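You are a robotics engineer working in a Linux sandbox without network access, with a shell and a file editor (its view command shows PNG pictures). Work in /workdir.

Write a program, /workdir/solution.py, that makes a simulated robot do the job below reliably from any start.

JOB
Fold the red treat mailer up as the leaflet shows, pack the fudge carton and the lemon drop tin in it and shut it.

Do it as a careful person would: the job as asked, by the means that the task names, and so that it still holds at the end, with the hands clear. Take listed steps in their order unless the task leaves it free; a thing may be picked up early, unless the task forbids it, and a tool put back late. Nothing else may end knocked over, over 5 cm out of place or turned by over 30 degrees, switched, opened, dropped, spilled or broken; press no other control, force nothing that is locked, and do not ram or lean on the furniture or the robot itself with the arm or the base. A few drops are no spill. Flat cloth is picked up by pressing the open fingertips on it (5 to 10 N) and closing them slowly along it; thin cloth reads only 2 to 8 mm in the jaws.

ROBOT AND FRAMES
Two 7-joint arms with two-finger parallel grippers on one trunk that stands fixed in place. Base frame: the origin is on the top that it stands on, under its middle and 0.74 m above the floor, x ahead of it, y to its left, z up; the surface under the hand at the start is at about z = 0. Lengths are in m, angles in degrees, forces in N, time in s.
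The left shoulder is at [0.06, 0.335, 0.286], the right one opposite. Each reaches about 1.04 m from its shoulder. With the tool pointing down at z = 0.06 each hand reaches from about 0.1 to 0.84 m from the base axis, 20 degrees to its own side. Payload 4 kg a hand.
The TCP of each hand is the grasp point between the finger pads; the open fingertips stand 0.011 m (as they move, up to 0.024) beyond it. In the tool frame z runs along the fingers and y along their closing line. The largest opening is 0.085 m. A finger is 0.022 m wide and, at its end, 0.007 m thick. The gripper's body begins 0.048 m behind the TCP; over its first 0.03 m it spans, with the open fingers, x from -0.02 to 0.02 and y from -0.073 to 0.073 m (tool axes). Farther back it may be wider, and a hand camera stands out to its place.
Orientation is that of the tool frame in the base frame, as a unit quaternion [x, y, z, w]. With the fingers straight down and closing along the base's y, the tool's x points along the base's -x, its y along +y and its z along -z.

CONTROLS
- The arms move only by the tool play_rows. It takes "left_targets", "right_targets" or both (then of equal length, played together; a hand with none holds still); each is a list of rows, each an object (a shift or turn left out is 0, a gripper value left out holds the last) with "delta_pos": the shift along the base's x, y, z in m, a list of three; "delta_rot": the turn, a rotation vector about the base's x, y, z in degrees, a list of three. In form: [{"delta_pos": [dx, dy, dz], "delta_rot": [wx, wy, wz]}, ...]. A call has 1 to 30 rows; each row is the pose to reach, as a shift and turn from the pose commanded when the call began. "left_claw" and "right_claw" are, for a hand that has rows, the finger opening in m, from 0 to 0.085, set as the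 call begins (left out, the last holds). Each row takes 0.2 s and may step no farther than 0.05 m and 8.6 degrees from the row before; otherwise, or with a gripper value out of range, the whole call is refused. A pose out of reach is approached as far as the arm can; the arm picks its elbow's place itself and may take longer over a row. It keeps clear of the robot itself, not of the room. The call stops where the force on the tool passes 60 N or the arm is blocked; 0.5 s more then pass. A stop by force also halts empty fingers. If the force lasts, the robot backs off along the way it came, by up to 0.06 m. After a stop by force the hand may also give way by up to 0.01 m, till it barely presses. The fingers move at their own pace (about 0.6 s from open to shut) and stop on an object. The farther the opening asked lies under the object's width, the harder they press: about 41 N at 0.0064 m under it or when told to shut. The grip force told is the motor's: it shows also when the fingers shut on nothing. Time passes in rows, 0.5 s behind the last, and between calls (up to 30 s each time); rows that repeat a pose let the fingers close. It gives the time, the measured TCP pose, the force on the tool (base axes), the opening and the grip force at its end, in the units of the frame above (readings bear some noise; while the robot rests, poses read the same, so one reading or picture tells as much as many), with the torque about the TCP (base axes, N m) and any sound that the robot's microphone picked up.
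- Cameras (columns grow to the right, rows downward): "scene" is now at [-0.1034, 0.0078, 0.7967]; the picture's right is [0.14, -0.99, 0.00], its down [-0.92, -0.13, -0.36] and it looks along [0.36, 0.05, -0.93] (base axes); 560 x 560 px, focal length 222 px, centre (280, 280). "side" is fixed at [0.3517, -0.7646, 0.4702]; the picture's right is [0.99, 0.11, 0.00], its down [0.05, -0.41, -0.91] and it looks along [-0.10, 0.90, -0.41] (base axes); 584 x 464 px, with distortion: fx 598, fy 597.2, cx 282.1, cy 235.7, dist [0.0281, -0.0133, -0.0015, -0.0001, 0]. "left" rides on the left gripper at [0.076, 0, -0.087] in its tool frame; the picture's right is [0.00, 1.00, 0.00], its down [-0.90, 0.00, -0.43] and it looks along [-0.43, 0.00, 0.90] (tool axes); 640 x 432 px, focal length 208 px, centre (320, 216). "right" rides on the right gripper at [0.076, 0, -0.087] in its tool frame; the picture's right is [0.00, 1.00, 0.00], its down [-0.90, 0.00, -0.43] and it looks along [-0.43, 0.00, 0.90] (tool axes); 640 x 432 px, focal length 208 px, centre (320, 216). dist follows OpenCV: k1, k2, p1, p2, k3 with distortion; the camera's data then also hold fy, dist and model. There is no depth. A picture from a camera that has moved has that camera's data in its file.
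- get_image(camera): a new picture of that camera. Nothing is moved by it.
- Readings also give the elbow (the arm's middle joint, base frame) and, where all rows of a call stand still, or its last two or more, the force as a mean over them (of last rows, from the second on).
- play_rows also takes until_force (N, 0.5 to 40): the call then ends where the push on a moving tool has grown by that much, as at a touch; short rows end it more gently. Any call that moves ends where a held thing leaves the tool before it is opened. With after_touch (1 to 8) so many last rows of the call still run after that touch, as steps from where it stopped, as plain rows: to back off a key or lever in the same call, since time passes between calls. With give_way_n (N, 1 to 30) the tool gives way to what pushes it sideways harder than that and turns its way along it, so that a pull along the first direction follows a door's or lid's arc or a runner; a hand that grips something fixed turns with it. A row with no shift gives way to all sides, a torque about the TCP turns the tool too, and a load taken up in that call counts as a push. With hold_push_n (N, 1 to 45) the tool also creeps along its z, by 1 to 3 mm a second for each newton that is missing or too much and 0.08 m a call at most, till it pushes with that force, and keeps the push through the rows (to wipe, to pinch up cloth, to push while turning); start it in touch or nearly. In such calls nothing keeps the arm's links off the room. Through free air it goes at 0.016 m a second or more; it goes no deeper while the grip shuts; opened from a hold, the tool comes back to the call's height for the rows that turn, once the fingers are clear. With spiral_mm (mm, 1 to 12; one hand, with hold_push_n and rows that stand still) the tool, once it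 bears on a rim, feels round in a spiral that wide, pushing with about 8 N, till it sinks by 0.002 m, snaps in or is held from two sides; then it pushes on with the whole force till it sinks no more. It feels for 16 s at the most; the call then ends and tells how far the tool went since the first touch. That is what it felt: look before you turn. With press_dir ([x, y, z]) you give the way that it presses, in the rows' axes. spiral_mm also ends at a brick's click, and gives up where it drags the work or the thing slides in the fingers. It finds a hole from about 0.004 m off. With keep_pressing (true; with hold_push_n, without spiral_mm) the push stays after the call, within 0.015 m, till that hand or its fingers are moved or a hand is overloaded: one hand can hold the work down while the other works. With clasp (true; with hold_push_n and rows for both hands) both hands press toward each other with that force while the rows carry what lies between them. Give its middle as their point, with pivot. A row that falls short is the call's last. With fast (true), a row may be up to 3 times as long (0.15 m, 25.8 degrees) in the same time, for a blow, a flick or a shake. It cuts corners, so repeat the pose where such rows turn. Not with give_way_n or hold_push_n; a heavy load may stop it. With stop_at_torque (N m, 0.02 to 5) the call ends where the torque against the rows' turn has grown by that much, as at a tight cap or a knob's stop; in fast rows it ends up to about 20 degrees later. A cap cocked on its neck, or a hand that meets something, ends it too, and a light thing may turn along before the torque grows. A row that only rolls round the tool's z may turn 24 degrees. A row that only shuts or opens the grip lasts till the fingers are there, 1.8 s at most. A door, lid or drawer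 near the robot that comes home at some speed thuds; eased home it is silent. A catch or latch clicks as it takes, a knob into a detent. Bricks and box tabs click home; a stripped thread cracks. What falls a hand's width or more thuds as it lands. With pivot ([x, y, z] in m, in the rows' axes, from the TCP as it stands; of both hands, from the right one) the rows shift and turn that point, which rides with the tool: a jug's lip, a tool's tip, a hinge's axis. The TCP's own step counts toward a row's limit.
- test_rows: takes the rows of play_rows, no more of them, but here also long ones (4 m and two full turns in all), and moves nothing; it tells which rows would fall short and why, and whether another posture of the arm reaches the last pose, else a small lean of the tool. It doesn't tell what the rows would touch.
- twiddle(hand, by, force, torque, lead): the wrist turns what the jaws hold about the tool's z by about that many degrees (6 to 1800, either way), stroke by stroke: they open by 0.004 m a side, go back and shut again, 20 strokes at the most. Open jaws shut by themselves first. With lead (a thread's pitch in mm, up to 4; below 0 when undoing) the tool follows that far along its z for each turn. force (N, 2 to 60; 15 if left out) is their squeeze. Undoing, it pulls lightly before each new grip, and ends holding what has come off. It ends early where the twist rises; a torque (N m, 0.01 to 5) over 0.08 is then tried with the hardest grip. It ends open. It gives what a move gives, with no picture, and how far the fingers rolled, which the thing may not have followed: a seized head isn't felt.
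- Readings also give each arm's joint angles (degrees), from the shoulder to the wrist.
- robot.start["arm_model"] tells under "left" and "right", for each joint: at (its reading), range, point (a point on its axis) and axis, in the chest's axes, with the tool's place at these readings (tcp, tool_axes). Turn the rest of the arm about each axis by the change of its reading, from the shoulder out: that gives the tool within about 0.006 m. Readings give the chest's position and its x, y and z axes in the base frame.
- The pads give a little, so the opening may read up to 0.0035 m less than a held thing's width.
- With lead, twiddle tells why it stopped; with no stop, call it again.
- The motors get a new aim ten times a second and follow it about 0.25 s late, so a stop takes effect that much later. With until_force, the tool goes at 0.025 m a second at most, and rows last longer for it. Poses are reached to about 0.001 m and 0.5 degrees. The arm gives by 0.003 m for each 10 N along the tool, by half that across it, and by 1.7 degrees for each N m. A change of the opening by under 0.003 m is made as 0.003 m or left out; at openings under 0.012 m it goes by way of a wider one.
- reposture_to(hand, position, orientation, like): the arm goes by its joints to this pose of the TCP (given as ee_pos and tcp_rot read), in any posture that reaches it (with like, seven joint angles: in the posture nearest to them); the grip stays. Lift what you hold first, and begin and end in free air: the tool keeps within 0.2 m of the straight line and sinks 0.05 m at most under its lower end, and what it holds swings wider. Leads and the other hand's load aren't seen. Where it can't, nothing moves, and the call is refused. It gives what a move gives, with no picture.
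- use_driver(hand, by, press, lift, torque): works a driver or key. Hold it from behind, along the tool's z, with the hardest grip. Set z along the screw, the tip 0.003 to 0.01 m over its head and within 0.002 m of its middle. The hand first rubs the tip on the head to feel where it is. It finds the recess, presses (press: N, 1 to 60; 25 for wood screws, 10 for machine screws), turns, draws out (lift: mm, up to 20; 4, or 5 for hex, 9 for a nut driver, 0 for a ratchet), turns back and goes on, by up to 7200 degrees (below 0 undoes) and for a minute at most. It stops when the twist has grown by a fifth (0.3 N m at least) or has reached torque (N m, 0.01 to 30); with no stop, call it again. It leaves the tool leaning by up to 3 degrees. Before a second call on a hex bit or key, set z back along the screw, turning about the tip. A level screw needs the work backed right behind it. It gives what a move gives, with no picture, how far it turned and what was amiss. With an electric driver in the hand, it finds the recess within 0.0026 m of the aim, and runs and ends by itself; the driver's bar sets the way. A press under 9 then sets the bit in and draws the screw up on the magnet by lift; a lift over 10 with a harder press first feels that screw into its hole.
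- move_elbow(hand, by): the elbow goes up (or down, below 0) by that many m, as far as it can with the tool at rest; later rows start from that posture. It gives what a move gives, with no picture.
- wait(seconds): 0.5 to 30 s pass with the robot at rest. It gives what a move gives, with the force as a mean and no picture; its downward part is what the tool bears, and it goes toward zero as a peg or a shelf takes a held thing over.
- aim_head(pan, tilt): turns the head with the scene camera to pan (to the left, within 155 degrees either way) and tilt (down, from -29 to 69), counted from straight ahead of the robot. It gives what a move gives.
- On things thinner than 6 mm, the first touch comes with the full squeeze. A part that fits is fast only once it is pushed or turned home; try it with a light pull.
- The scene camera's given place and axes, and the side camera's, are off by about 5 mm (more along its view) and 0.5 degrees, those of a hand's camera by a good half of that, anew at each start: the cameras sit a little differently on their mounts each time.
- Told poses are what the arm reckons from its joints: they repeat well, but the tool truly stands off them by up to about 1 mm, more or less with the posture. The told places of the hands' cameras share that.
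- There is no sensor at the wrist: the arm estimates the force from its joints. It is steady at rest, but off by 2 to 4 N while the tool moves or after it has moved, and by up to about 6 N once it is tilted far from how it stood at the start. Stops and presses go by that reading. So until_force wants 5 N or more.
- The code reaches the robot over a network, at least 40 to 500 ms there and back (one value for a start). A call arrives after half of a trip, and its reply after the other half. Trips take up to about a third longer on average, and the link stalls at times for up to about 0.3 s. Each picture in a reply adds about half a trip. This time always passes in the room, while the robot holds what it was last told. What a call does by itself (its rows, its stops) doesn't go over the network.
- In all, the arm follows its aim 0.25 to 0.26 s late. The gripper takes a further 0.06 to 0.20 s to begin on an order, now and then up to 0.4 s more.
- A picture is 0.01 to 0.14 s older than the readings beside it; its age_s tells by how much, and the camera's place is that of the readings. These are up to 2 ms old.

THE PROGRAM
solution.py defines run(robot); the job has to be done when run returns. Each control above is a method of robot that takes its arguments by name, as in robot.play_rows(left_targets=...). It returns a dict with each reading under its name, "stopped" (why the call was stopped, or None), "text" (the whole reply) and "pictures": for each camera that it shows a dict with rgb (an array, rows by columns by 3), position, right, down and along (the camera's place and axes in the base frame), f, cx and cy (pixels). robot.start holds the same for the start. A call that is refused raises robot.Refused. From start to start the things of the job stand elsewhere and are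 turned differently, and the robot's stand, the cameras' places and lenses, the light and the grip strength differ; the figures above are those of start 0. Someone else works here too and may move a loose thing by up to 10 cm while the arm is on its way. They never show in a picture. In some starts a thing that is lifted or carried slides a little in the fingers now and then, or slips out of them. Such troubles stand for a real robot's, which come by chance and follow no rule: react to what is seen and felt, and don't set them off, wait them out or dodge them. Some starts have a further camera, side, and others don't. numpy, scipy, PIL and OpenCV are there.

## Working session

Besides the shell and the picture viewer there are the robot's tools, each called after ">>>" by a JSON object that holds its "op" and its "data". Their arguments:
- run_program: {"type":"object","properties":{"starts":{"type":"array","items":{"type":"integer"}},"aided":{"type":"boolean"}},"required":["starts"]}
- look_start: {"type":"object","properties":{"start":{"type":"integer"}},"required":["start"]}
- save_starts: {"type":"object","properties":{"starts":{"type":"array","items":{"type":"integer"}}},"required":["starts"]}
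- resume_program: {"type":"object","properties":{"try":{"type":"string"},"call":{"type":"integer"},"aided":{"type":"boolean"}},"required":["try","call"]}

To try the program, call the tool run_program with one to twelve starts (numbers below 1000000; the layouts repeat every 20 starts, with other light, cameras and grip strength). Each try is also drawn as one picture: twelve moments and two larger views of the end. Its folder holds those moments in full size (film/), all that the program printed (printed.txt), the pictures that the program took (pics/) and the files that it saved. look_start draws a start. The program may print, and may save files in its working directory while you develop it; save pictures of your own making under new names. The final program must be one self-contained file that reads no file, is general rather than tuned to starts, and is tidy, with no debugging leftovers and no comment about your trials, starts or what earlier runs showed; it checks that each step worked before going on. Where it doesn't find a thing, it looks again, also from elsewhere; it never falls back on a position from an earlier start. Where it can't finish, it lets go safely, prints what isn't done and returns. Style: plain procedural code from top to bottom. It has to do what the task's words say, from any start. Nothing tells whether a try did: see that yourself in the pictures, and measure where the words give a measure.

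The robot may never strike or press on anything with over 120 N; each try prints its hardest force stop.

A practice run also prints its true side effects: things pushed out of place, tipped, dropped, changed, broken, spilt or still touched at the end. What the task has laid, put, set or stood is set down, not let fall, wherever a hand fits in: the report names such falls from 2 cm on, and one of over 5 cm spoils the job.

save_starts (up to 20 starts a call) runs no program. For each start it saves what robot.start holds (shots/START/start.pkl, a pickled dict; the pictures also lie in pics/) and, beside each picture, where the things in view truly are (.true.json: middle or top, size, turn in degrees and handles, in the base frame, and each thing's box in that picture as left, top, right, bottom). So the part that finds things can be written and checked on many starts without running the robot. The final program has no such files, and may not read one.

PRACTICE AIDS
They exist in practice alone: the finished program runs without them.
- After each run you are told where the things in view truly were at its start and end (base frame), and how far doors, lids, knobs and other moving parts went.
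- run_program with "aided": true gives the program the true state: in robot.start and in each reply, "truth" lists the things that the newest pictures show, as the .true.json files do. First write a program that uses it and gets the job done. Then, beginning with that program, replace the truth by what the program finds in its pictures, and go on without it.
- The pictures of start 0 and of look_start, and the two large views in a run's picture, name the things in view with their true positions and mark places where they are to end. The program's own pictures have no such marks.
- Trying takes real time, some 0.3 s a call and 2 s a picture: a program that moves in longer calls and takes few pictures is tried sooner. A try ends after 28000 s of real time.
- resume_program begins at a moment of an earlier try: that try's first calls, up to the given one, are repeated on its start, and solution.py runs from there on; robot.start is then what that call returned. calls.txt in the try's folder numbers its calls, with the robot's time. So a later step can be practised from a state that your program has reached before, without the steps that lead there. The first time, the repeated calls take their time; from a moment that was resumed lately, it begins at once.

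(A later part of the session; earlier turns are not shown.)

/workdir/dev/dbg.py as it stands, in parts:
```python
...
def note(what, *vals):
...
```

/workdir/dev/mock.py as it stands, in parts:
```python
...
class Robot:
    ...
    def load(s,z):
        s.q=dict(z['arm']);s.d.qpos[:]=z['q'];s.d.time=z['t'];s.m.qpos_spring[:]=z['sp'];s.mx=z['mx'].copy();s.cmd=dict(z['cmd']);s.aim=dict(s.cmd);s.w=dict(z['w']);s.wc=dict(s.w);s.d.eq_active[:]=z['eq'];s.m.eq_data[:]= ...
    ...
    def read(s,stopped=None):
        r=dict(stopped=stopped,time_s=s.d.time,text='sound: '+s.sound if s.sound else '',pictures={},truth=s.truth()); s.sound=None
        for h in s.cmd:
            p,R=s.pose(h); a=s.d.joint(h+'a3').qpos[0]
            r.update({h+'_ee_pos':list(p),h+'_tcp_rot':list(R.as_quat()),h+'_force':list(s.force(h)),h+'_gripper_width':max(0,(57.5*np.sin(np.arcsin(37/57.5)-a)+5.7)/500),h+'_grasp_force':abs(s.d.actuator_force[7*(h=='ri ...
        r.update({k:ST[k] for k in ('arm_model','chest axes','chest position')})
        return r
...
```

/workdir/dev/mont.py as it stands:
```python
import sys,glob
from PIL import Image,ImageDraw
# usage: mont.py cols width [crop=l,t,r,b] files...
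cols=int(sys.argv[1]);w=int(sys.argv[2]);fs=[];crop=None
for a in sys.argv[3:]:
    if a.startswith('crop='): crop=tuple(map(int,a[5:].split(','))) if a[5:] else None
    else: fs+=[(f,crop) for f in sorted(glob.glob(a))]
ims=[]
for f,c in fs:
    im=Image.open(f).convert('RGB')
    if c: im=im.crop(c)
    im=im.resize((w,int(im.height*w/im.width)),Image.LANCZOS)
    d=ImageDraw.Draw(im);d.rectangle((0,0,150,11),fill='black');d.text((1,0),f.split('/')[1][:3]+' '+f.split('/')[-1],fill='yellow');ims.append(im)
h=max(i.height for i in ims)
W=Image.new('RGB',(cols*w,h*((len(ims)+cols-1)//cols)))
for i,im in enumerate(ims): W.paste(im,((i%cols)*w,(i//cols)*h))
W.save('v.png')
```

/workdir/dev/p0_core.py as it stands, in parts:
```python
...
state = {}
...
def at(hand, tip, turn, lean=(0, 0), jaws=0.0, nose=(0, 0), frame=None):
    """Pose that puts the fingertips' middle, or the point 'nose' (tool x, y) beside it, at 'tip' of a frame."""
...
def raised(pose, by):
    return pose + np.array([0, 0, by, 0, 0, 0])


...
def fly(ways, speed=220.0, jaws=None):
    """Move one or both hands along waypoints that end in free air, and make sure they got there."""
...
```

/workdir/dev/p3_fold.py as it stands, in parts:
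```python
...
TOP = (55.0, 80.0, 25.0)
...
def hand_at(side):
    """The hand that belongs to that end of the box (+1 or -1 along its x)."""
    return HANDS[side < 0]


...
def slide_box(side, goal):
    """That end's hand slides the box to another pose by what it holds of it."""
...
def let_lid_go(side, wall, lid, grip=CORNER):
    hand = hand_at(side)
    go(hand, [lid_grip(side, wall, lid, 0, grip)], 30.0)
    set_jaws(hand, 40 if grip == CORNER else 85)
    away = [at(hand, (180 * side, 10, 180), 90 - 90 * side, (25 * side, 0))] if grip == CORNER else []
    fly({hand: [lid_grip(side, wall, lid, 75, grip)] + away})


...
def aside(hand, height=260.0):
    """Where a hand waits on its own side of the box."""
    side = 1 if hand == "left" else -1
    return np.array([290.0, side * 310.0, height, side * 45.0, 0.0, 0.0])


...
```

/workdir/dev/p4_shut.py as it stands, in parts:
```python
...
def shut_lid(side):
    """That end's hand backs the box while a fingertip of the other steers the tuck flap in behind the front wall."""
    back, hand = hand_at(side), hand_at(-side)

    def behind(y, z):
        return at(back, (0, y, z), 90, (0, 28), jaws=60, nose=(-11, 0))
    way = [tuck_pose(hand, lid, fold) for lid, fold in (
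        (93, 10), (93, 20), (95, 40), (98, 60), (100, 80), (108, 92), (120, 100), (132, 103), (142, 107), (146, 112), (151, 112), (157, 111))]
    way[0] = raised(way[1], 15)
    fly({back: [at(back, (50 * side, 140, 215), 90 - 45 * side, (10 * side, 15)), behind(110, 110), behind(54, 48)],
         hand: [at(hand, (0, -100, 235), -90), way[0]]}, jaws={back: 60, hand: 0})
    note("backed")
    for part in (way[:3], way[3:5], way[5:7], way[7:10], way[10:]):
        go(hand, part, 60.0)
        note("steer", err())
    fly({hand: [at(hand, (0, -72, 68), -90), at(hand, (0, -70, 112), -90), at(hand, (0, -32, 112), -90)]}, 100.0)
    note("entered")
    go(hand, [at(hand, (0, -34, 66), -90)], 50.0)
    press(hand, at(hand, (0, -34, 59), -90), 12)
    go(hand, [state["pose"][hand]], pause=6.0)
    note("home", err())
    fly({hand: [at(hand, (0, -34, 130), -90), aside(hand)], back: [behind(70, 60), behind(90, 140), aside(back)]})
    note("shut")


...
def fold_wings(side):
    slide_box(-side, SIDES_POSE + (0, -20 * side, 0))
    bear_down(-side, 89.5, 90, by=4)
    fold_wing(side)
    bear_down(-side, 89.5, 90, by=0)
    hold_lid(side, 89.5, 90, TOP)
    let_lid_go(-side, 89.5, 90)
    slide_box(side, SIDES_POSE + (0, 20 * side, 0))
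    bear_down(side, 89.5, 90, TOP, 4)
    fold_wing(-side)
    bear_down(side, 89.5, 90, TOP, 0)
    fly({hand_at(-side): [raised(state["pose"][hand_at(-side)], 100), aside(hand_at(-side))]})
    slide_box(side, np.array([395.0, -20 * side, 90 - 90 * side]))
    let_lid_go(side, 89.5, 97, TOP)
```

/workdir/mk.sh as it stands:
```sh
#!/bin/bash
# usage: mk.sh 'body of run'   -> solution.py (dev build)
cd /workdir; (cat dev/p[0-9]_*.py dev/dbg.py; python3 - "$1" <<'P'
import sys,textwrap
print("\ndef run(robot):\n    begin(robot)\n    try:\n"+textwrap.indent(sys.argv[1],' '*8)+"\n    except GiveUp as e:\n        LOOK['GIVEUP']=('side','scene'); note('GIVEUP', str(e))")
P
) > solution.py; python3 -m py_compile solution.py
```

>>> {"op": "resume_program", "data": {"try": "052_start13", "call": 197, "aided": true}}

```text
start 13: the program ran to its end; ended at 446 s after 63 calls; force stops 0; side effects: treat box lid is still touched; treat box flap is still touched; picture: runs/053_start13/film.png
truly, at the start (base frame, m): red treat mailer middle [0.36, -0.087, 0.002], turned -29.0 degrees; fudge carton middle [0.44, -0.376, 0.009], turned -93.0 degrees; red treat mailer inside top [0.362, -0.084, 0.003], turned -29.0 degrees; lemon drop tin middle [0.256, -0.338, 0.009], turned -63.0 degrees; red treat mailer back wall middle [0.399, -0.017, 0.002], turned to -0.0 degrees (shut 90.0, open 0.0); red treat mailer front wall middle [0.321, -0.157, 0.002], turned to 0.0 degrees (shut 90.0, open 0.0); red treat mailer left back ear middle [0.3, 0.037, 0.002], turned to 0.0 degrees (shut 90.0, open 0.0); red treat mailer left outer wall middle [0.253, -0.027, 0.002], turned to -0.0 degrees (shut 90.0, open 0.0); red treat mailer right back ear middle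 [0.497, -0.073, 0.002], turned to 0.0 degrees (shut 90.0, open 0.0); red treat mailer lid middle [0.438, 0.052, 0.002], turned to -0.0 degrees (shut 90.0, open 0.0); red treat mailer right outer wall middle [0.467, -0.147, 0.002], turned to -0.0 degrees (shut 90.0, open 0.0); red treat mailer left wall top middle [0.225, -0.011, 0.002], turned to -0.0 degrees (shut 90.0, open 0.0); red treat mailer left front ear middle [0.223, -0.101, 0.002], turned to -0.0 degrees (shut 90.0, open 0.0); red treat mailer left lid wing middle [0.348, 0.103, 0.002], turned to 0.0 degrees (shut 90.0, open 0.0); red treat mailer right front ear middle [0.419, -0.211, 0.002], turned to -0.0 degrees (shut 90.0, open 0.0); red treat mailer right wall top middle [0.495, -0.163, 0.002], turned to -0.0 degrees (shut 90.0, open 0.0)
truly, at the end (base frame, m): red treat mailer middle [0.409, -0.019, 0.002], turned 90.0 degrees; fudge carton middle [0.393, -0.046, 0.012], turned -91.0 degrees; red treat mailer inside top [0.405, -0.019, 0.003], turned 90.0 degrees; lemon drop tin middle [0.401, 0.03, 0.012], turned -153.0 degrees; red treat mailer left lid wing middle [0.379, -0.101, 0.11], turned to 90.1 degrees (shut 90.0, open 0.0); red treat mailer tuck flap middle [0.358, -0.019, 0.185], turned to 1.6 degrees (shut 90.0, open 0.0); red treat mailer lid middle [0.358, -0.019, 0.11], turned to -1.1 degrees (shut 90.0, open 0.0); red treat mailer left wall top middle [0.409, -0.109, 0.059], turned to 91.8 degrees (shut 90.0, open 0.0); red treat mailer left inner wall middle [0.409, -0.105, 0.031], turned to 87.5 degrees (shut 90.0, open 0.0); red treat mailer left outer wall middle [0.409, -0.112, 0.031], turned to 89.5 degrees (shut 90.0, open 0.0); red treat mailer back wall middle [0.358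, -0.019, 0.031], turned to 90.7 degrees (shut 90.0, open 0.0); red treat mailer left front ear middle [0.438, -0.109, 0.029], turned to 89.4 degrees (shut 90.0, open 0.0); red treat mailer right lid wing middle [0.379, 0.063, 0.11], turned to 90.4 degrees (shut 90.0, open 0.0); red treat mailer front wall middle [0.461, -0.019, 0.03], turned to 89.5 degrees (shut 90.0, open 0.0); red treat mailer right wall top middle [0.409, 0.071, 0.059], turned to 93.3 degrees (shut 90.0, open 0.0); red treat mailer right inner wall middle [0.409, 0.068, 0.031], turned to 85.9 degrees (shut 90.0, open 0.0)
truly, parts that move: red treat mailer back wall turns from 90 (shut) to 0 (open) degrees: -0 at the start, -0 to 90.7 on the way, 90.7 at the end; red treat mailer front wall turns from 90 (shut) to 0 (open) degrees: 0 at the start, 0 to 89.9 on the way, 89.5 at the end; red treat mailer left back ear turns from 90 (shut) to 0 (open) degrees: 0 at the start, 0 to 0 on the way, 0 at the end; red treat mailer left outer wall turns from 90 (shut) to 0 (open) degrees: -0 at the start, -0 to 89.6 on the way, 89.5 at the end; red treat mailer right back ear turns from 90 (shut) to 0 (open) degrees: 0 at the start, 0 to 89.4 on the way, 89.4 at the end; red treat mailer lid turns from 90 (shut) to 0 (open) degrees: -0 at the start, -16.6 to 0.7 on the way, -1.1 at the end; red treat mailer right outer wall turns from 90 (shut) to 0 (open) degrees: -0 at the start, -0 to 89.5 on the way, 89.5 at the end; red treat mailer left wall top turns from 90 (shut) to 0 (open) degrees: -0 at the start, -0 to 94.2 on the way, 91.8 at the end
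 370 borne L d[ 0.9 -0.4 -0.2] z137.0 F[0 1 0] | off 0.8 -18.4 0.0 tilt 25 bw=90 tf=36
 376 picked 42.2 0
 379 above L d[ 1.1 -0.8 -0.2] z137.0 F[1 1 0] R d[0.  0.6 0.5] z56.7 F[2 1 2] | off -0.3 -11.2 0.0 tilt 12 bw=88 lid=-11 tf=36
     > stopped in row 6 (right hand): the force on the tool changed by as muc
 381 lowered L d[0. 0. 0.] z137.5 F[0 0 1] R d[0. 0. 0.] z40.1 F[ 1 -1  5] | off 0.6 -10.8 0.0 tilt 7 bw=86 lid=-15 tf=36
 384 packed L d[ 0.3  0.1 -0.8] z136.7 F[ 1  1 -1] R d[-0.3 -0.1 -0.6] z133.6 F[ 1 -1  1] | off 0.9 -16.1 0.0 tilt 18 bw=88 lid=-6 tf=36
 391 picked 50.2 15
 397 above L d[ 0.3 -0.1  0.1] z137.6 F[2 1 0] R d[ 0.8  0.4 -0.2] z53.9 F[ 0 -1  2] | off 0.2 -9.8 0.0 tilt 9 bw=87 lid=-15 tf=36
     > stopped in row 5 (right hand): the force on the tool changed by as muc
 399 lowered L d[0. 0. 0.] z137.9 F[2 0 1] R d[0. 0. 0.] z45.4 F[ 0 -1  1] | off 0.7 -8.5 0.0 tilt 4 bw=85 lid=-17 tf=36
 401 packed L d[ 0.3  0.  -0.7] z137.2 F[2 1 0] R d[-0.8  0.2  0. ] z132.1 F[ 1 -1  0] | off 0.5 -15.2 0.0 tilt 16 bw=88 lid=-8 tf=36
 405 borne L d[0.3 0.3 0.6] z147.7 F[0 1 1] | off 0.4 -0.9 0.0 tilt 0 bw=90 tf=36
 fudge [-27.  16.] z12 yaw 179 lemon [48.  8.] z12 yaw 117
 407 slid  | off 1.0 -1.0 0.0 tilt 0 bw=90 tf=36
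 408 borne L d[1.  0.4 4.7] z147.8 F[ 1 -1 10] | off 1.0 -1.0 0.0 tilt 0 bw=90 tf=36
 417 wing L d[1.3 0.6 4.3] z147.4 F[ 2  1 12] R d[-0.7 -0.4  0.1] z117.0 F[ 2 -1  3] | off 1.0 0.0 0.0 tilt 0 bw=90 llw=159 tf=36
 419 wing free  | off 1.0 0.0 0.0 tilt 0 llw=90 tf=36
 420 borne L d[0.6 0.4 0.5] z147.6 F[1 0 3] | off 1.0 0.0 0.0 tilt 0 llw=90 tf=36
 425 lid gripped 2.7 R d[-0.7  0.2  0.3] z161.7 F[0 1 3] | off 1.0 1.0 0.0 tilt 0 llw=90 tf=2
 430 slid  | off 3.0 1.0 0.0 tilt 0 bw=91 llw=90
 431 borne R d[-0.6  1.1  4.4] z161.8 F[ 0  0 12] | off 2.0 1.0 0.0 tilt 0 bw=91 llw=90
 440 wing L d[ 0.4  0.3 -0.2] z116.7 F[2 2 1] R d[-0.2  0.1  4.1] z161.5 F[ 0 -3 11] | off 1.0 1.0 0.0 tilt 0 bw=91 llw=90 rlw=160 tf=2
 442 wing free  | off 1.0 1.0 0.0 tilt 0 llw=90 rlw=90
 443 borne R d[-0.4  0.1  0.1] z161.5 F[ 2 -2  6] | off 1.0 1.0 0.0 tilt 0 llw=90 rlw=90
     > stopped in row 13 (left hand): the arm was blocked (upper arm on somet
 446 GIVEUP a hand was stopped on its way: stopped in row 13 (left hand): the arm was blocked (upper arm on something outside); the commanded pose is now the measured one | off 1.0 1.0 0.0 tilt 0 bw=91 llw=90 rlw=90 tf=2
```

```bash
cd /workdir && tail -5 runs/053_start13/calls.txt; python3 - <<'P'
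s=open('dev/p4_shut.py').read()
s=s.replace('''    fly({hand_at(-side): [raised(state["pose"][hand_at(-side)], 100), aside(hand_at(-side))]})
    slide_box(side, np.array([395.0, -20 * side, 90 - 90 * side]))
    let_lid_go(side, 89.5, 97, TOP)
''','''

def turn_to_shut(side):
    fly({hand_at(-side): [at(hand_at(-side), (-160 * side, 0, 235), 90 + 90 * side)]})
    slide_box(side, np.array([395.0, -20 * side, 90 - 90 * side]))
    let_lid_go(side, 89.5, 97, TOP)
    note("turned")
''')
s=s.replace('''    fly({hand: [at(hand, (0, -34, 130), -90), aside(hand)], back: [behind(70, 60), behind(90, 140), aside(back)]})''','''    fly({hand: [at(hand, (0, -34, 130), -90), at(hand, (0, -130, 200), -90)], back: [behind(70, 60), behind(100, 180)]})''')
open('dev/p4_shut.py','w').write(s)
P
./mk.sh 'state["box"]=np.array([410.,-20,90]); state["clicks"]=0; ONLY[0]="^(lid|tf|bw|fw|[rl]lw)"; side=-1; ELB[0]=1
for n in ("turned","backed","steer","entered","home","shut","end"): LOOK[n]=("side",)
turn_to_shut(-1); shut_lid(-1); robot.wait(seconds=10); note("end")'
```

```text
256 442.9 s play_rows
257 443.0 s get_image
258 446.1 s play_rows
259 446.1 s get_image
260 446.2 s get_image
```

>>> {"op": "resume_program", "data": {"try": "053_start13", "call": 256, "aided": true}}

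```text
start 13: the program ran to its end; ended at 477 s after 29 calls; force stops 0; side effects: treat box back is still touched; treat box flap is still touched; picture: runs/054_start13/film.png
truly, at the start (base frame, m): red treat mailer middle [0.36, -0.087, 0.002], turned -29.0 degrees; fudge carton middle [0.44, -0.376, 0.009], turned -93.0 degrees; red treat mailer inside top [0.362, -0.084, 0.003], turned -29.0 degrees; lemon drop tin middle [0.256, -0.338, 0.009], turned -63.0 degrees; red treat mailer back wall middle [0.399, -0.017, 0.002], turned to -0.0 degrees (shut 90.0, open 0.0); red treat mailer front wall middle [0.321, -0.157, 0.002], turned to 0.0 degrees (shut 90.0, open 0.0); red treat mailer left back ear middle [0.3, 0.037, 0.002], turned to 0.0 degrees (shut 90.0, open 0.0); red treat mailer left outer wall middle [0.253, -0.027, 0.002], turned to -0.0 degrees (shut 90.0, open 0.0); red treat mailer right back ear middle [0.497, -0.073, 0.002], turned to 0.0 degrees (shut 90.0, open 0.0); red treat mailer lid middle [0.438, 0.052, 0.002], turned to -0.0 degrees (shut 90.0, open 0.0); red treat mailer right outer wall middle [0.467, -0.147, 0.002], turned to -0.0 degrees (shut 90.0, open 0.0); red treat mailer left wall top middle [0.225, -0.011, 0.002], turned to -0.0 degrees (shut 90.0, open 0.0); red treat mailer left front ear middle [0.223, -0.101, 0.002], turned to -0.0 degrees (shut 90.0, open 0.0); red treat mailer left lid wing middle [0.348, 0.103, 0.002], turned to 0.0 degrees (shut 90.0, open 0.0); red treat mailer right front ear middle [0.419, -0.211, 0.002], turned to -0.0 degrees (shut 90.0, open 0.0); red treat mailer right wall top middle [0.495, -0.163, 0.002], turned to -0.0 degrees (shut 90.0, open 0.0)
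truly, at the end (base frame, m): red treat mailer middle [0.394, 0.019, 0.002], turned -179.0 degrees; fudge carton middle [0.422, 0.005, 0.012], turned 1.0 degrees; lemon drop tin middle [0.346, 0.013, 0.012], turned -62.0 degrees; red treat mailer back wall middle [0.396, -0.033, 0.031], turned to 90.0 degrees (shut 90.0, open 0.0); red treat mailer front wall middle [0.393, 0.071, 0.031], turned to 89.5 degrees (shut 90.0, open 0.0); red treat mailer lid middle [0.395, -0.021, 0.108], turned to 13.6 degrees (shut 90.0, open 0.0); red treat mailer tuck flap middle [0.394, 0.016, 0.159], turned to 71.6 degrees (shut 90.0, open 0.0); red treat mailer left wall top middle [0.485, 0.021, 0.06], turned to 91.7 degrees (shut 90.0, open 0.0); red treat mailer left front ear middle [0.484, 0.05, 0.03], turned to 89.4 degrees (shut 90.0, open 0.0); red treat mailer left lid wing middle [0.477, 0.001, 0.104], turned to 90.0 degrees (shut 90.0, open 0.0); red treat mailer right wall top middle [0.304, 0.017, 0.06], turned to 93.3 degrees (shut 90.0, open 0.0); red treat mailer left inner wall middle [0.481, 0.021, 0.031], turned to 87.6 degrees (shut 90.0, open 0.0); red treat mailer right lid wing middle [0.313, -0.003, 0.104], turned to 90.3 degrees (shut 90.0, open 0.0); red treat mailer left back ear middle [0.485, -0.008, 0.029], turned to 89.4 degrees (shut 90.0, open 0.0); red treat mailer left outer wall middle [0.488, 0.021, 0.031], turned to 89.5 degrees (shut 90.0, open 0.0); red treat mailer right outer wall middle [0.301, 0.017, 0.031], turned to 89.5 degrees (shut 90.0, open 0.0)
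truly, parts that move: red treat mailer back wall turns from 90 (shut) to 0 (open) degrees: -0 at the start, -0 to 91.3 on the way, 90 at the end; red treat mailer front wall turns from 90 (shut) to 0 (open) degrees: 0 at the start, 0 to 89.9 on the way, 89.5 at the end; red treat mailer left back ear turns from 90 (shut) to 0 (open) degrees: 0 at the start, 0 to 89.5 on the way, 89.4 at the end; red treat mailer left outer wall turns from 90 (shut) to 0 (open) degrees: -0 at the start, -0 to 89.5 on the way, 89.5 at the end; red treat mailer right back ear turns from 90 (shut) to 0 (open) degrees: 0 at the start, 0 to 0 on the way, 0 at the end; red treat mailer lid turns from 90 (shut) to 0 (open) degrees: -0 at the start, -16.6 to 25.7 on the way, 13.6 at the end; red treat mailer right outer wall turns from 90 (shut) to 0 (open) degrees: -0 at the start, -0 to 89.5 on the way, 89.5 at the end; red treat mailer left wall top turns from 90 (shut) to 0 (open) degrees: -0 at the start, -0 to 92.9 on the way, 91.7 at the end
 451 slid  | elb L[11 64] R[-8 53] q7 -83 -7
 455 turned  | off 2.0 0.0 0.0 tilt 0 bw=91 fw=90 llw=90 rlw=90 tf=18 | elb L[11 64] R[-8 50] q7 -83 -21
 461 backed  | off 2.0 -3.0 2.0 tilt 0 bw=91 llw=90 rlw=90 tf=20 | elb L[10 64] R[-8 58] q7 -111 -36
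 463 steer L d[0.2 0.3 0.5] z221.3 F[ 0 -1  1] R d[0.  0.2 0.4] z59.9 F[ 2 -2  0] | off 2.0 -3.0 2.0 tilt 0 bw=91 lid=2 llw=90 rlw=90 tf=41 | elb L[11 64] R[-8 58] q7 -108 -36
 465 steer L d[0.4 0.5 0.2] z183.6 F[2 0 4] R d[0.  0.2 0.4] z59.9 F[ 2 -2  0] | off 2.0 -3.0 2.0 tilt 0 bw=91 lid=7 llw=90 rlw=90 tf=82 | elb L[11 64] R[-8 58] q7 -103 -36
 466 steer L d[0.3 0.5 1.5] z148.2 F[ 1 -1  3] R d[0.  0.2 0.4] z59.9 F[ 2 -2  0] | off 2.0 -3.0 2.0 tilt 0 bw=91 fw=90 lid=26 llw=90 rlw=90 tf=103 | elb L[11 63] R[-8 58] q7 -98 -36
 468 steer L d[ 0.2  0.2 -0.2] z102.3 F[ 0 -2  1] R d[0.  0.2 0.4] z59.9 F[ 2 -2  0] | off 1.0 0.0 2.0 tilt 0 bw=91 fw=90 lid=13 llw=90 rlw=90 tf=54 | elb L[ 9 62] R[-8 58] q7 -93 -36
 469 steer L d[ 0.4  0.7 -0.2] z84.4 F[1 0 2] R d[0.  0.2 0.4] z59.9 F[ 2 -2  0] | off 1.0 0.0 2.0 tilt 0 bw=91 fw=90 lid=16 llw=90 rlw=90 tf=58 | elb L[ 8 61] R[-8 58] q7 -91 -36
 471 entered  | off 1.0 0.0 2.0 tilt 0 bw=90 fw=90 lid=10 llw=90 rlw=90 tf=54 | elb L[ 9 62] R[-8 58] q7 -98 -36
 476 GIVEUP the left hand finds nothing to press on | off 1.0 1.0 1.0 tilt 0 bw=90 fw=90 lid=14 llw=90 rlw=90 tf=72 | elb L[ 8 60] R[-8 58] q7 -92 -36
```

```bash
cd /workdir && ls runs/054_start13/pics/*side.png | tail -12 | tr '\n' ' '; python3 dev/mont.py 4 400 crop=130,40,450,330 $(ls runs/054_start13/pics/*side.png | tail -9 | head -8)
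```

```text
runs/054_start13/pics/312_side.png runs/054_start13/pics/317_side.png runs/054_start13/pics/319_side.png runs/054_start13/pics/321_side.png runs/054_start13/pics/323_side.png runs/054_start13/pics/325_side.png runs/054_start13/pics/327_side.png runs/054_start13/pics/329_side.png runs/054_start13/pics/335_side.png 
```

View /workdir/v.png

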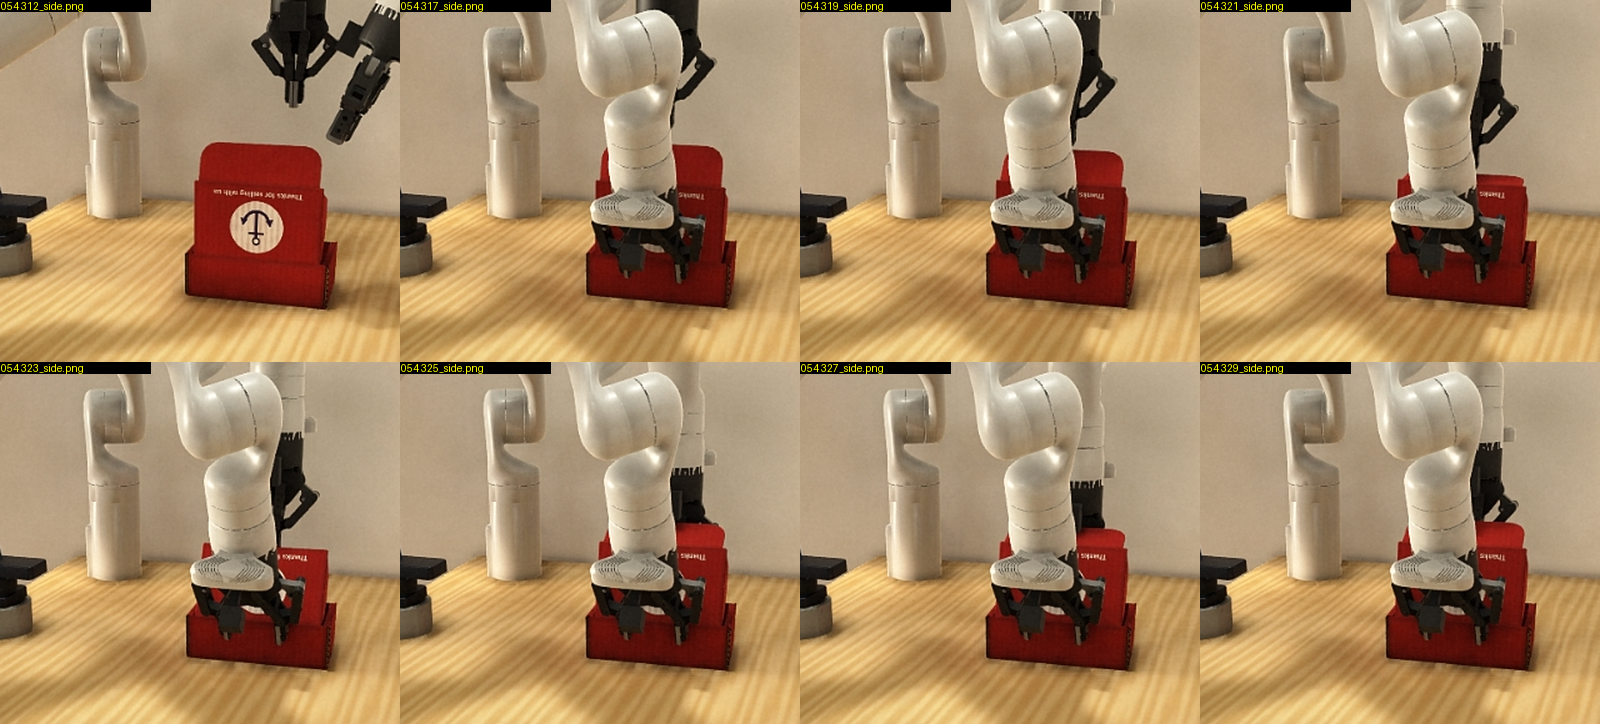

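```bash
cd /workdir && tail -29 runs/054_start13/calls.txt | tr '\n' ';'; ./mk.sh 'state["box"]=np.array([395.,20,180]); state["clicks"]=0; ONLY[0]="^(lid|tf|[rl]lw)"; side=-1; hand="left"
LOOK["s"]=("side",)
for lid,fold in ((108, 92), (114,96),(120, 100), (124,101),(128,102),(132, 103),(137,105), (142, 107), (146, 112)):
    go(hand,[tuck_pose(hand,lid,fold)],60.); note("s",lid,fold,err(hand))
robot.get_image(camera="left")'
```

```text
257 445.2 s play_rows;258 450.6 s play_rows;259 451.8 s play_rows;260 453.7 s play_rows;261 454.7 s play_rows;262 454.7 s get_image;263 456.3 s play_rows;264 459.4 s play_rows;265 461.4 s play_rows;266 461.5 s get_image;267 463.1 s play_rows;268 463.2 s get_image;269 464.7 s play_rows;270 464.8 s get_image;271 466.2 s play_rows;272 466.2 s get_image;273 467.8 s play_rows;274 467.9 s get_image;275 468.9 s play_rows;276 468.9 s get_image;277 470.7 s play_rows;278 470.8 s get_image;279 473.1 s play_rows;280 474.3 s play_rows;281 475.0 s play_rows;282 475.8 s play_rows;283 476.5 s play_rows;284 476.6 s get_image;285 476.7 s get_image;
```

>>> {"op": "resume_program", "data": {"try": "054_start13", "call": 269, "aided": true}}

```text
start 13: the program ran to its end; ended at 474 s after 19 calls; force stops 0; side effects: none; picture: runs/055_start13/film.png
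truly, at the start (base frame, m): red treat mailer middle [0.36, -0.087, 0.002], turned -29.0 degrees; fudge carton middle [0.44, -0.376, 0.009], turned -93.0 degrees; red treat mailer inside top [0.362, -0.084, 0.003], turned -29.0 degrees; lemon drop tin middle [0.256, -0.338, 0.009], turned -63.0 degrees; red treat mailer back wall middle [0.399, -0.017, 0.002], turned to -0.0 degrees (shut 90.0, open 0.0); red treat mailer front wall middle [0.321, -0.157, 0.002], turned to 0.0 degrees (shut 90.0, open 0.0); red treat mailer left back ear middle [0.3, 0.037, 0.002], turned to 0.0 degrees (shut 90.0, open 0.0); red treat mailer left outer wall middle [0.253, -0.027, 0.002], turned to -0.0 degrees (shut 90.0, open 0.0); red treat mailer right back ear middle [0.497, -0.073, 0.002], turned to 0.0 degrees (shut 90.0, open 0.0); red treat mailer lid middle [0.438, 0.052, 0.002], turned to -0.0 degrees (shut 90.0, open 0.0); red treat mailer right outer wall middle [0.467, -0.147, 0.002], turned to -0.0 degrees (shut 90.0, open 0.0); red treat mailer left wall top middle [0.225, -0.011, 0.002], turned to -0.0 degrees (shut 90.0, open 0.0); red treat mailer left front ear middle [0.223, -0.101, 0.002], turned to -0.0 degrees (shut 90.0, open 0.0); red treat mailer left lid wing middle [0.348, 0.103, 0.002], turned to 0.0 degrees (shut 90.0, open 0.0); red treat mailer right front ear middle [0.419, -0.211, 0.002], turned to -0.0 degrees (shut 90.0, open 0.0); red treat mailer right wall top middle [0.495, -0.163, 0.002], turned to -0.0 degrees (shut 90.0, open 0.0)
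truly, at the end (base frame, m): red treat mailer middle [0.393, 0.022, 0.002], turned -178.0 degrees; fudge carton middle [0.421, 0.008, 0.012], turned 1.0 degrees; lemon drop tin middle [0.345, 0.015, 0.012], turned -62.0 degrees; red treat mailer back wall middle [0.395, -0.029, 0.031], turned to 91.2 degrees (shut 90.0, open 0.0); red treat mailer lid middle [0.395, -0.017, 0.108], turned to 12.4 degrees (shut 90.0, open 0.0); red treat mailer front wall middle [0.392, 0.074, 0.03], turned to 89.5 degrees (shut 90.0, open 0.0); red treat mailer tuck flap middle [0.393, 0.019, 0.164], turned to 58.9 degrees (shut 90.0, open 0.0); red treat mailer left lid wing middle [0.476, 0.007, 0.103], turned to 90.0 degrees (shut 90.0, open 0.0); red treat mailer left back ear middle [0.484, -0.004, 0.029], turned to 89.4 degrees (shut 90.0, open 0.0); red treat mailer right lid wing middle [0.312, 0.001, 0.103], turned to 90.3 degrees (shut 90.0, open 0.0); red treat mailer left wall top middle [0.484, 0.025, 0.059], turned to 91.8 degrees (shut 90.0, open 0.0); red treat mailer right wall top middle [0.303, 0.019, 0.059], turned to 93.3 degrees (shut 90.0, open 0.0); red treat mailer right inner wall middle [0.307, 0.019, 0.031], turned to 86.0 degrees (shut 90.0, open 0.0); red treat mailer left inner wall middle [0.48, 0.025, 0.031], turned to 87.5 degrees (shut 90.0, open 0.0); red treat mailer right outer wall middle [0.3, 0.019, 0.031], turned to 89.5 degrees (shut 90.0, open 0.0); red treat mailer left outer wall middle [0.487, 0.025, 0.031], turned to 89.5 degrees (shut 90.0, open 0.0)
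truly, parts that move: red treat mailer back wall turns from 90 (shut) to 0 (open) degrees: -0 at the start, -0 to 91.3 on the way, 91.2 at the end; red treat mailer front wall turns from 90 (shut) to 0 (open) degrees: 0 at the start, 0 to 89.5 on the way, 89.5 at the end; red treat mailer left back ear turns from 90 (shut) to 0 (open) degrees: 0 at the start, 0 to 89.5 on the way, 89.4 at the end; red treat mailer left outer wall turns from 90 (shut) to 0 (open) degrees: -0 at the start, -0 to 89.5 on the way, 89.5 at the end; red treat mailer right back ear turns from 90 (shut) to 0 (open) degrees: 0 at the start, 0 to 0 on the way, 0 at the end; red treat mailer lid turns from 90 (shut) to 0 (open) degrees: -0 at the start, -1.2 to 33.8 on the way, 12.4 at the end; red treat mailer right outer wall turns from 90 (shut) to 0 (open) degrees: -0 at the start, -0 to 89.5 on the way, 89.5 at the end; red treat mailer left wall top turns from 90 (shut) to 0 (open) degrees: -0 at the start, -0 to 91.8 on the way, 91.8 at the end
 466 s 108 92 L d[ 0.2 -0.1  1. ] z167.9 F[ 1 -2  4] | off 2.0 -3.0 2.0 tilt 0 lid=14 llw=90 rlw=90 tf=94
 467 s 114 96 L d[-0.1 -0.5  1. ] z158.0 F[ 2 -1  5] | off 2.0 -3.0 2.0 tilt 0 lid=20 llw=90 rlw=90 tf=100
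 468 s 120 100 L d[-0.4 -0.3  0.9] z147.6 F[2 1 4] | off 2.0 -3.0 2.0 tilt 0 lid=26 llw=90 rlw=90 tf=104
 468 s 124 101 L d[-0.4  0.5  0.4] z140.9 F[0 0 4] | off 2.0 -3.0 2.0 tilt 0 lid=30 llw=90 rlw=90 tf=105
 469 s 128 102 L d[-0.2  0.5  0.3] z134.4 F[0 1 4] | off 2.0 -3.0 2.0 tilt 0 lid=34 llw=90 rlw=90 tf=106
 470 s 132 103 L d[-0.3  0.5 -0.2] z127.3 F[3 0 2] | off 2.0 -2.0 2.0 tilt 0 lid=34 llw=90 rlw=90 tf=108
 472 s 137 105 L d[-0.3 -1.1  0.1] z118.9 F[ 0  0 -1] | off 2.0 -2.0 2.0 tilt 0 lid=12 llw=90 rlw=90 tf=59
 473 s 142 107 L d[-0.2 -0.6  0.1] z110.2 F[1 0 0] | off 2.0 -2.0 2.0 tilt 0 lid=12 llw=90 rlw=90 tf=59
 474 s 146 112 L d[-0.6 -0.9  0.1] z102.6 F[ 1 -1  1] | off 2.0 -2.0 2.0 tilt 0 lid=12 llw=90 rlw=90 tf=59
```

```bash
cd /workdir && tail -19 runs/055_start13/calls.txt | tr '\n' ';'; ls runs/055_start13/pics | tail -24 | tr '\n' ' '; python3 - <<'P'
import json,glob
f=sorted(glob.glob('shots/0/pics/*scene*.true.json'))[0]
for t in json.load(open(f)):
    if any(k in t['name'] for k in ('right','lid','tuck')): print({k:v for k,v in t.items() if k in('name','size','centre','yaw')})
P
python3 dev/mont.py 2 640 $(ls runs/055_start13/pics/*left.png | tail -1) $(ls runs/055_start13/pics/*side.png | tail -4 | head -1)
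```

```text
270 465.7 s play_rows;271 465.8 s get_image;272 466.7 s play_rows;273 466.8 s get_image;274 467.6 s play_rows;275 467.6 s get_image;276 468.4 s play_rows;277 468.5 s get_image;278 469.3 s play_rows;279 469.4 s get_image;280 470.2 s play_rows;281 470.2 s get_image;282 471.8 s play_rows;283 471.8 s get_image;284 472.6 s play_rows;285 472.7 s get_image;286 473.5 s play_rows;287 473.5 s get_image;288 473.6 s get_image;324_side.json 324_side.png 326_side.json 326_side.png 328_side.json 328_side.png 330_side.json 330_side.png 332_side.json 332_side.png 334_side.json 334_side.png 336_side.json 336_side.png 338_side.json 338_side.png 340_side.json 340_side.png 341_left.json 341_left.png Traceback (most recent call last):
  File "<stdin>", line 4, in <module>
  File "<stdin>", line 4, in <genexpr>
TypeError: string indices must be integers, not 'str'
```

View /workdir/v.png

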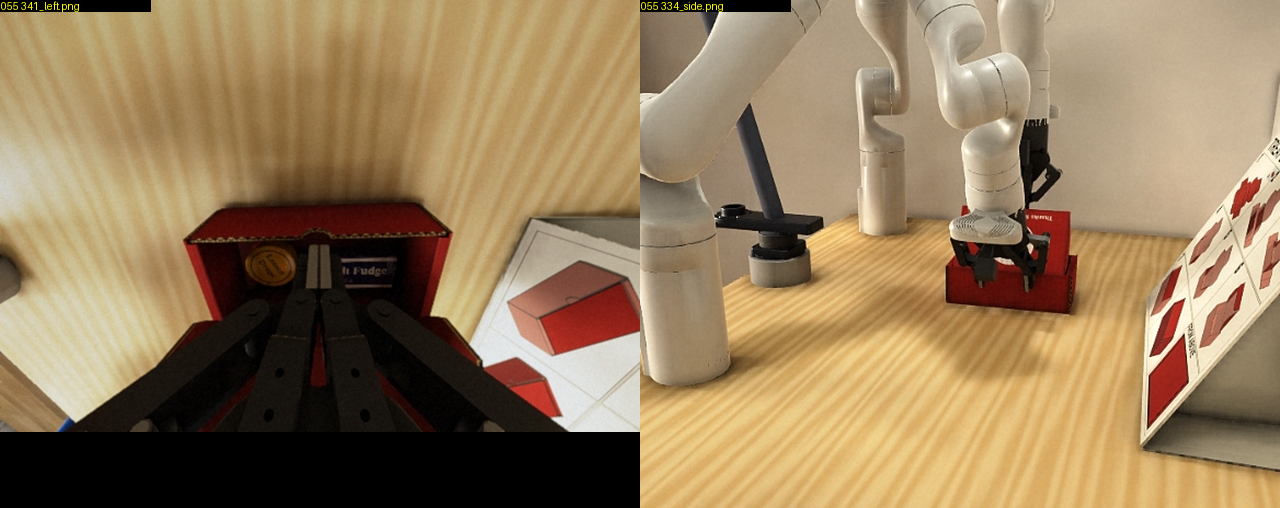

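```bash
cd /workdir && ./mk.sh 'state["box"]=np.array([393.,22,182]); state["clicks"]=0; ONLY[0]="^(lid|tf|[rl]lw)"; side=-1; hand="left"
LOOK["s"]=("side",)
T=true_now(("side","left"))
for n in ("llw","rlw","liw","riw","lid"):
    if n in T: print(n,T[n]["centre"],T[n]["size"])
def ridge(l,d=1): return at(hand,(0,*(LID_HINGE+99.7*unit(l)+(-3,2.2-d))),-90)
fly({hand:[at(hand,(0,-90,110),-90),at(hand,(0,-80,200),-90),raised(ridge(102),25)]})
go(hand,[ridge(102,2)],40.)
for lid in (112,120,124,128,132,136,142,150):
    go(hand,[ridge(lid,2)],60.,pause=.4); note("s",lid,err(hand))
robot.get_image(camera="left")'
```

```text
(no output)
```

>>> {"op": "resume_program", "data": {"try": "055_start13", "call": 286, "aided": true}}

```text
start 13: the program crashed; ended at 474 s after 2 calls; force stops 0; side effects: none; picture: runs/056_start13/film.png
truly, at the start (base frame, m): red treat mailer middle [0.36, -0.087, 0.002], turned -29.0 degrees; fudge carton middle [0.44, -0.376, 0.009], turned -93.0 degrees; red treat mailer inside top [0.362, -0.084, 0.003], turned -29.0 degrees; lemon drop tin middle [0.256, -0.338, 0.009], turned -63.0 degrees; red treat mailer back wall middle [0.399, -0.017, 0.002], turned to -0.0 degrees (shut 90.0, open 0.0); red treat mailer front wall middle [0.321, -0.157, 0.002], turned to 0.0 degrees (shut 90.0, open 0.0); red treat mailer left back ear middle [0.3, 0.037, 0.002], turned to 0.0 degrees (shut 90.0, open 0.0); red treat mailer left outer wall middle [0.253, -0.027, 0.002], turned to -0.0 degrees (shut 90.0, open 0.0); red treat mailer right back ear middle [0.497, -0.073, 0.002], turned to 0.0 degrees (shut 90.0, open 0.0); red treat mailer lid middle [0.438, 0.052, 0.002], turned to -0.0 degrees (shut 90.0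, open 0.0); red treat mailer right outer wall middle [0.467, -0.147, 0.002], turned to -0.0 degrees (shut 90.0, open 0.0); red treat mailer left wall top middle [0.225, -0.011, 0.002], turned to -0.0 degrees (shut 90.0, open 0.0); red treat mailer left front ear middle [0.223, -0.101, 0.002], turned to -0.0 degrees (shut 90.0, open 0.0); red treat mailer left lid wing middle [0.348, 0.103, 0.002], turned to 0.0 degrees (shut 90.0, open 0.0); red treat mailer right front ear middle [0.419, -0.211, 0.002], turned to -0.0 degrees (shut 90.0, open 0.0); red treat mailer right wall top middle [0.495, -0.163, 0.002], turned to -0.0 degrees (shut 90.0, open 0.0)
truly, at the end (base frame, m): red treat mailer middle [0.393, 0.022, 0.002], turned -178.0 degrees; fudge carton middle [0.421, 0.008, 0.012], turned 1.0 degrees; lemon drop tin middle [0.345, 0.015, 0.012], turned -62.0 degrees; red treat mailer back wall middle [0.395, -0.029, 0.031], turned to 91.2 degrees (shut 90.0, open 0.0); red treat mailer lid middle [0.395, -0.017, 0.108], turned to 12.4 degrees (shut 90.0, open 0.0); red treat mailer front wall middle [0.392, 0.074, 0.03], turned to 89.5 degrees (shut 90.0, open 0.0); red treat mailer tuck flap middle [0.393, 0.019, 0.164], turned to 58.9 degrees (shut 90.0, open 0.0); red treat mailer left lid wing middle [0.476, 0.007, 0.103], turned to 90.0 degrees (shut 90.0, open 0.0); red treat mailer left back ear middle [0.484, -0.004, 0.029], turned to 89.4 degrees (shut 90.0, open 0.0); red treat mailer right lid wing middle [0.312, 0.001, 0.103], turned to 90.3 degrees (shut 90.0, open 0.0); red treat mailer left wall top middle [0.484, 0.025, 0.059], turned to 91.8 degrees (shut 90.0, open 0.0); red treat mailer right wall top middle [0.303, 0.019, 0.059], turned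 to 93.3 degrees (shut 90.0, open 0.0); red treat mailer right inner wall middle [0.307, 0.019, 0.031], turned to 86.0 degrees (shut 90.0, open 0.0); red treat mailer left inner wall middle [0.48, 0.025, 0.031], turned to 87.5 degrees (shut 90.0, open 0.0); red treat mailer right outer wall middle [0.3, 0.019, 0.031], turned to 89.5 degrees (shut 90.0, open 0.0); red treat mailer left outer wall middle [0.487, 0.025, 0.031], turned to 89.5 degrees (shut 90.0, open 0.0)
truly, parts that move: red treat mailer back wall turns from 90 (shut) to 0 (open) degrees: -0 at the start, -0 to 91.3 on the way, 91.2 at the end; red treat mailer front wall turns from 90 (shut) to 0 (open) degrees: 0 at the start, 0 to 89.5 on the way, 89.5 at the end; red treat mailer left back ear turns from 90 (shut) to 0 (open) degrees: 0 at the start, 0 to 89.5 on the way, 89.4 at the end; red treat mailer left outer wall turns from 90 (shut) to 0 (open) degrees: -0 at the start, -0 to 89.5 on the way, 89.5 at the end; red treat mailer right back ear turns from 90 (shut) to 0 (open) degrees: 0 at the start, 0 to 0 on the way, 0 at the end; red treat mailer lid turns from 90 (shut) to 0 (open) degrees: -0 at the start, -0 to 33.8 on the way, 12.4 at the end; red treat mailer right outer wall turns from 90 (shut) to 0 (open) degrees: -0 at the start, -0 to 89.5 on the way, 89.5 at the end; red treat mailer left wall top turns from 90 (shut) to 0 (open) degrees: -0 at the start, -0 to 91.8 on the way, 91.8 at the end
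Traceback (most recent call last):
  File "solution.py", line 840, in run
    if n in T: print(n,T[n]["centre"],T[n]["size"])
                                      ~~~~^^^^^^^^
KeyError: 'size'
```

```bash
cd /workdir && sed -i 's/print(n,T\[n\]\["centre"\],T\[n\]\["size"\])/print(n,T[n]["centre"])/' solution.py
```

```text
(no output)
```

>>> {"op": "resume_program", "data": {"try": "055_start13", "call": 286, "aided": true}}

```text
start 13: the program ran to its end; ended at 488 s after 21 calls; force stops 0; side effects: treat box lid is still touched; picture: runs/057_start13/film.png
truly, at the start (base frame, m): red treat mailer middle [0.36, -0.087, 0.002], turned -29.0 degrees; fudge carton middle [0.44, -0.376, 0.009], turned -93.0 degrees; red treat mailer inside top [0.362, -0.084, 0.003], turned -29.0 degrees; lemon drop tin middle [0.256, -0.338, 0.009], turned -63.0 degrees; red treat mailer back wall middle [0.399, -0.017, 0.002], turned to -0.0 degrees (shut 90.0, open 0.0); red treat mailer front wall middle [0.321, -0.157, 0.002], turned to 0.0 degrees (shut 90.0, open 0.0); red treat mailer left back ear middle [0.3, 0.037, 0.002], turned to 0.0 degrees (shut 90.0, open 0.0); red treat mailer left outer wall middle [0.253, -0.027, 0.002], turned to -0.0 degrees (shut 90.0, open 0.0); red treat mailer right back ear middle [0.497, -0.073, 0.002], turned to 0.0 degrees (shut 90.0, open 0.0); red treat mailer lid middle [0.438, 0.052, 0.002], turned to -0.0 degrees (shut 90.0, open 0.0); red treat mailer right outer wall middle [0.467, -0.147, 0.002], turned to -0.0 degrees (shut 90.0, open 0.0); red treat mailer left wall top middle [0.225, -0.011, 0.002], turned to -0.0 degrees (shut 90.0, open 0.0); red treat mailer left front ear middle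 [0.223, -0.101, 0.002], turned to -0.0 degrees (shut 90.0, open 0.0); red treat mailer left lid wing middle [0.348, 0.103, 0.002], turned to 0.0 degrees (shut 90.0, open 0.0); red treat mailer right front ear middle [0.419, -0.211, 0.002], turned to -0.0 degrees (shut 90.0, open 0.0); red treat mailer right wall top middle [0.495, -0.163, 0.002], turned to -0.0 degrees (shut 90.0, open 0.0)
truly, at the end (base frame, m): red treat mailer middle [0.393, 0.022, 0.002], turned -178.0 degrees; red treat mailer back wall middle [0.395, -0.029, 0.031], turned to 91.3 degrees (shut 90.0, open 0.0); red treat mailer tuck flap middle [0.392, 0.08, 0.097], turned to 58.9 degrees (shut 90.0, open 0.0); red treat mailer lid middle [0.394, 0.015, 0.085], turned to 58.7 degrees (shut 90.0, open 0.0); red treat mailer front wall middle [0.392, 0.073, 0.03], turned to 89.5 degrees (shut 90.0, open 0.0); red treat mailer left back ear middle [0.484, -0.004, 0.029], turned to 89.5 degrees (shut 90.0, open 0.0); red treat mailer right lid wing middle [0.311, 0.023, 0.066], turned to 90.3 degrees (shut 90.0, open 0.0); red treat mailer left lid wing middle [0.475, 0.028, 0.066], turned to 90.0 degrees (shut 90.0, open 0.0); red treat mailer right wall top middle [0.303, 0.019, 0.059], turned to 93.3 degrees (shut 90.0, open 0.0); red treat mailer left wall top middle [0.484, 0.025, 0.059], turned to 91.8 degrees (shut 90.0, open 0.0); red treat mailer right outer wall middle [0.3, 0.019, 0.031], turned to 89.5 degrees (shut 90.0, open 0.0); red treat mailer left outer wall middle [0.487, 0.025, 0.031], turned to 89.5 degrees (shut 90.0, open 0.0); mailer leaflet middle [0.694, -0.149, 0.133], turned -90.0 degrees
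truly, parts that move: red treat mailer back wall turns from 90 (shut) to 0 (open) degrees: -0 at the start, -0 to 91.3 on the way, 91.3 at the end; red treat mailer front wall turns from 90 (shut) to 0 (open) degrees: 0 at the start, 0 to 89.5 on the way, 89.5 at the end; red treat mailer left back ear turns from 90 (shut) to 0 (open) degrees: 0 at the start, 0 to 89.5 on the way, 89.5 at the end; red treat mailer left outer wall turns from 90 (shut) to 0 (open) degrees: -0 at the start, -0 to 89.5 on the way, 89.5 at the end; red treat mailer right back ear turns from 90 (shut) to 0 (open) degrees: 0 at the start, 0 to 0 on the way, 0 at the end; red treat mailer lid turns from 90 (shut) to 0 (open) degrees: -0 at the start, -0 to 58.7 on the way, 58.7 at the end; red treat mailer right outer wall turns from 90 (shut) to 0 (open) degrees: -0 at the start, -0 to 89.5 on the way, 89.5 at the end; red treat mailer left wall top turns from 90 (shut) to 0 (open) degrees: -0 at the start, -0 to 91.8 on the way, 91.8 at the end
llw [0.476, 0.007, 0.103]
rlw [0.312, 0.001, 0.103]
liw [0.48, 0.025, 0.031]
riw [0.307, 0.019, 0.031]
lid [0.395, -0.017, 0.108]
 478 s 112 L d[-0.1 -0.1  0.8] z177.1 F[-1 -2  2] | off 0.0 0.0 0.0 tilt 0 lid=23 llw=90 rlw=90 tf=60
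 480 s 120 L d[-0.1 -0.6  1. ] z171.2 F[ 1 -2  0] | off 0.0 0.0 0.0 tilt 0 lid=29 llw=90 rlw=90 tf=60
 481 s 124 L d[-0.1 -0.   0.5] z167.0 F[ 2 -2  4] | off 0.0 0.0 0.0 tilt 0 lid=33 llw=90 rlw=90 tf=60
 482 s 128 L d[ 0.3 -0.1  0.9] z163.3 F[ 1 -2  1] | off 0.0 0.0 0.0 tilt 0 lid=36 llw=90 rlw=90 tf=60
 484 s 132 L d[ 0.4 -0.4  1.1] z159.0 F[ 2 -1  3] | off 0.0 0.0 0.0 tilt 0 lid=40 llw=90 rlw=90 tf=60
 485 s 136 L d[ 0.3 -0.1  1. ] z154.1 F[ 1 -1  4] | off 0.0 0.0 0.0 tilt 0 lid=44 llw=90 rlw=90 tf=60
 486 s 142 L d[-0.   0.6  0.4] z145.6 F[ 1 -1  4] | off 0.0 0.0 0.0 tilt 0 lid=51 llw=90 rlw=90 tf=59
 488 s 150 L d[0.1 0.1 0.5] z134.2 F[ 1 -2  3] | off 0.0 0.0 0.0 tilt 0 lid=59 llw=90 rlw=90 tf=59
```

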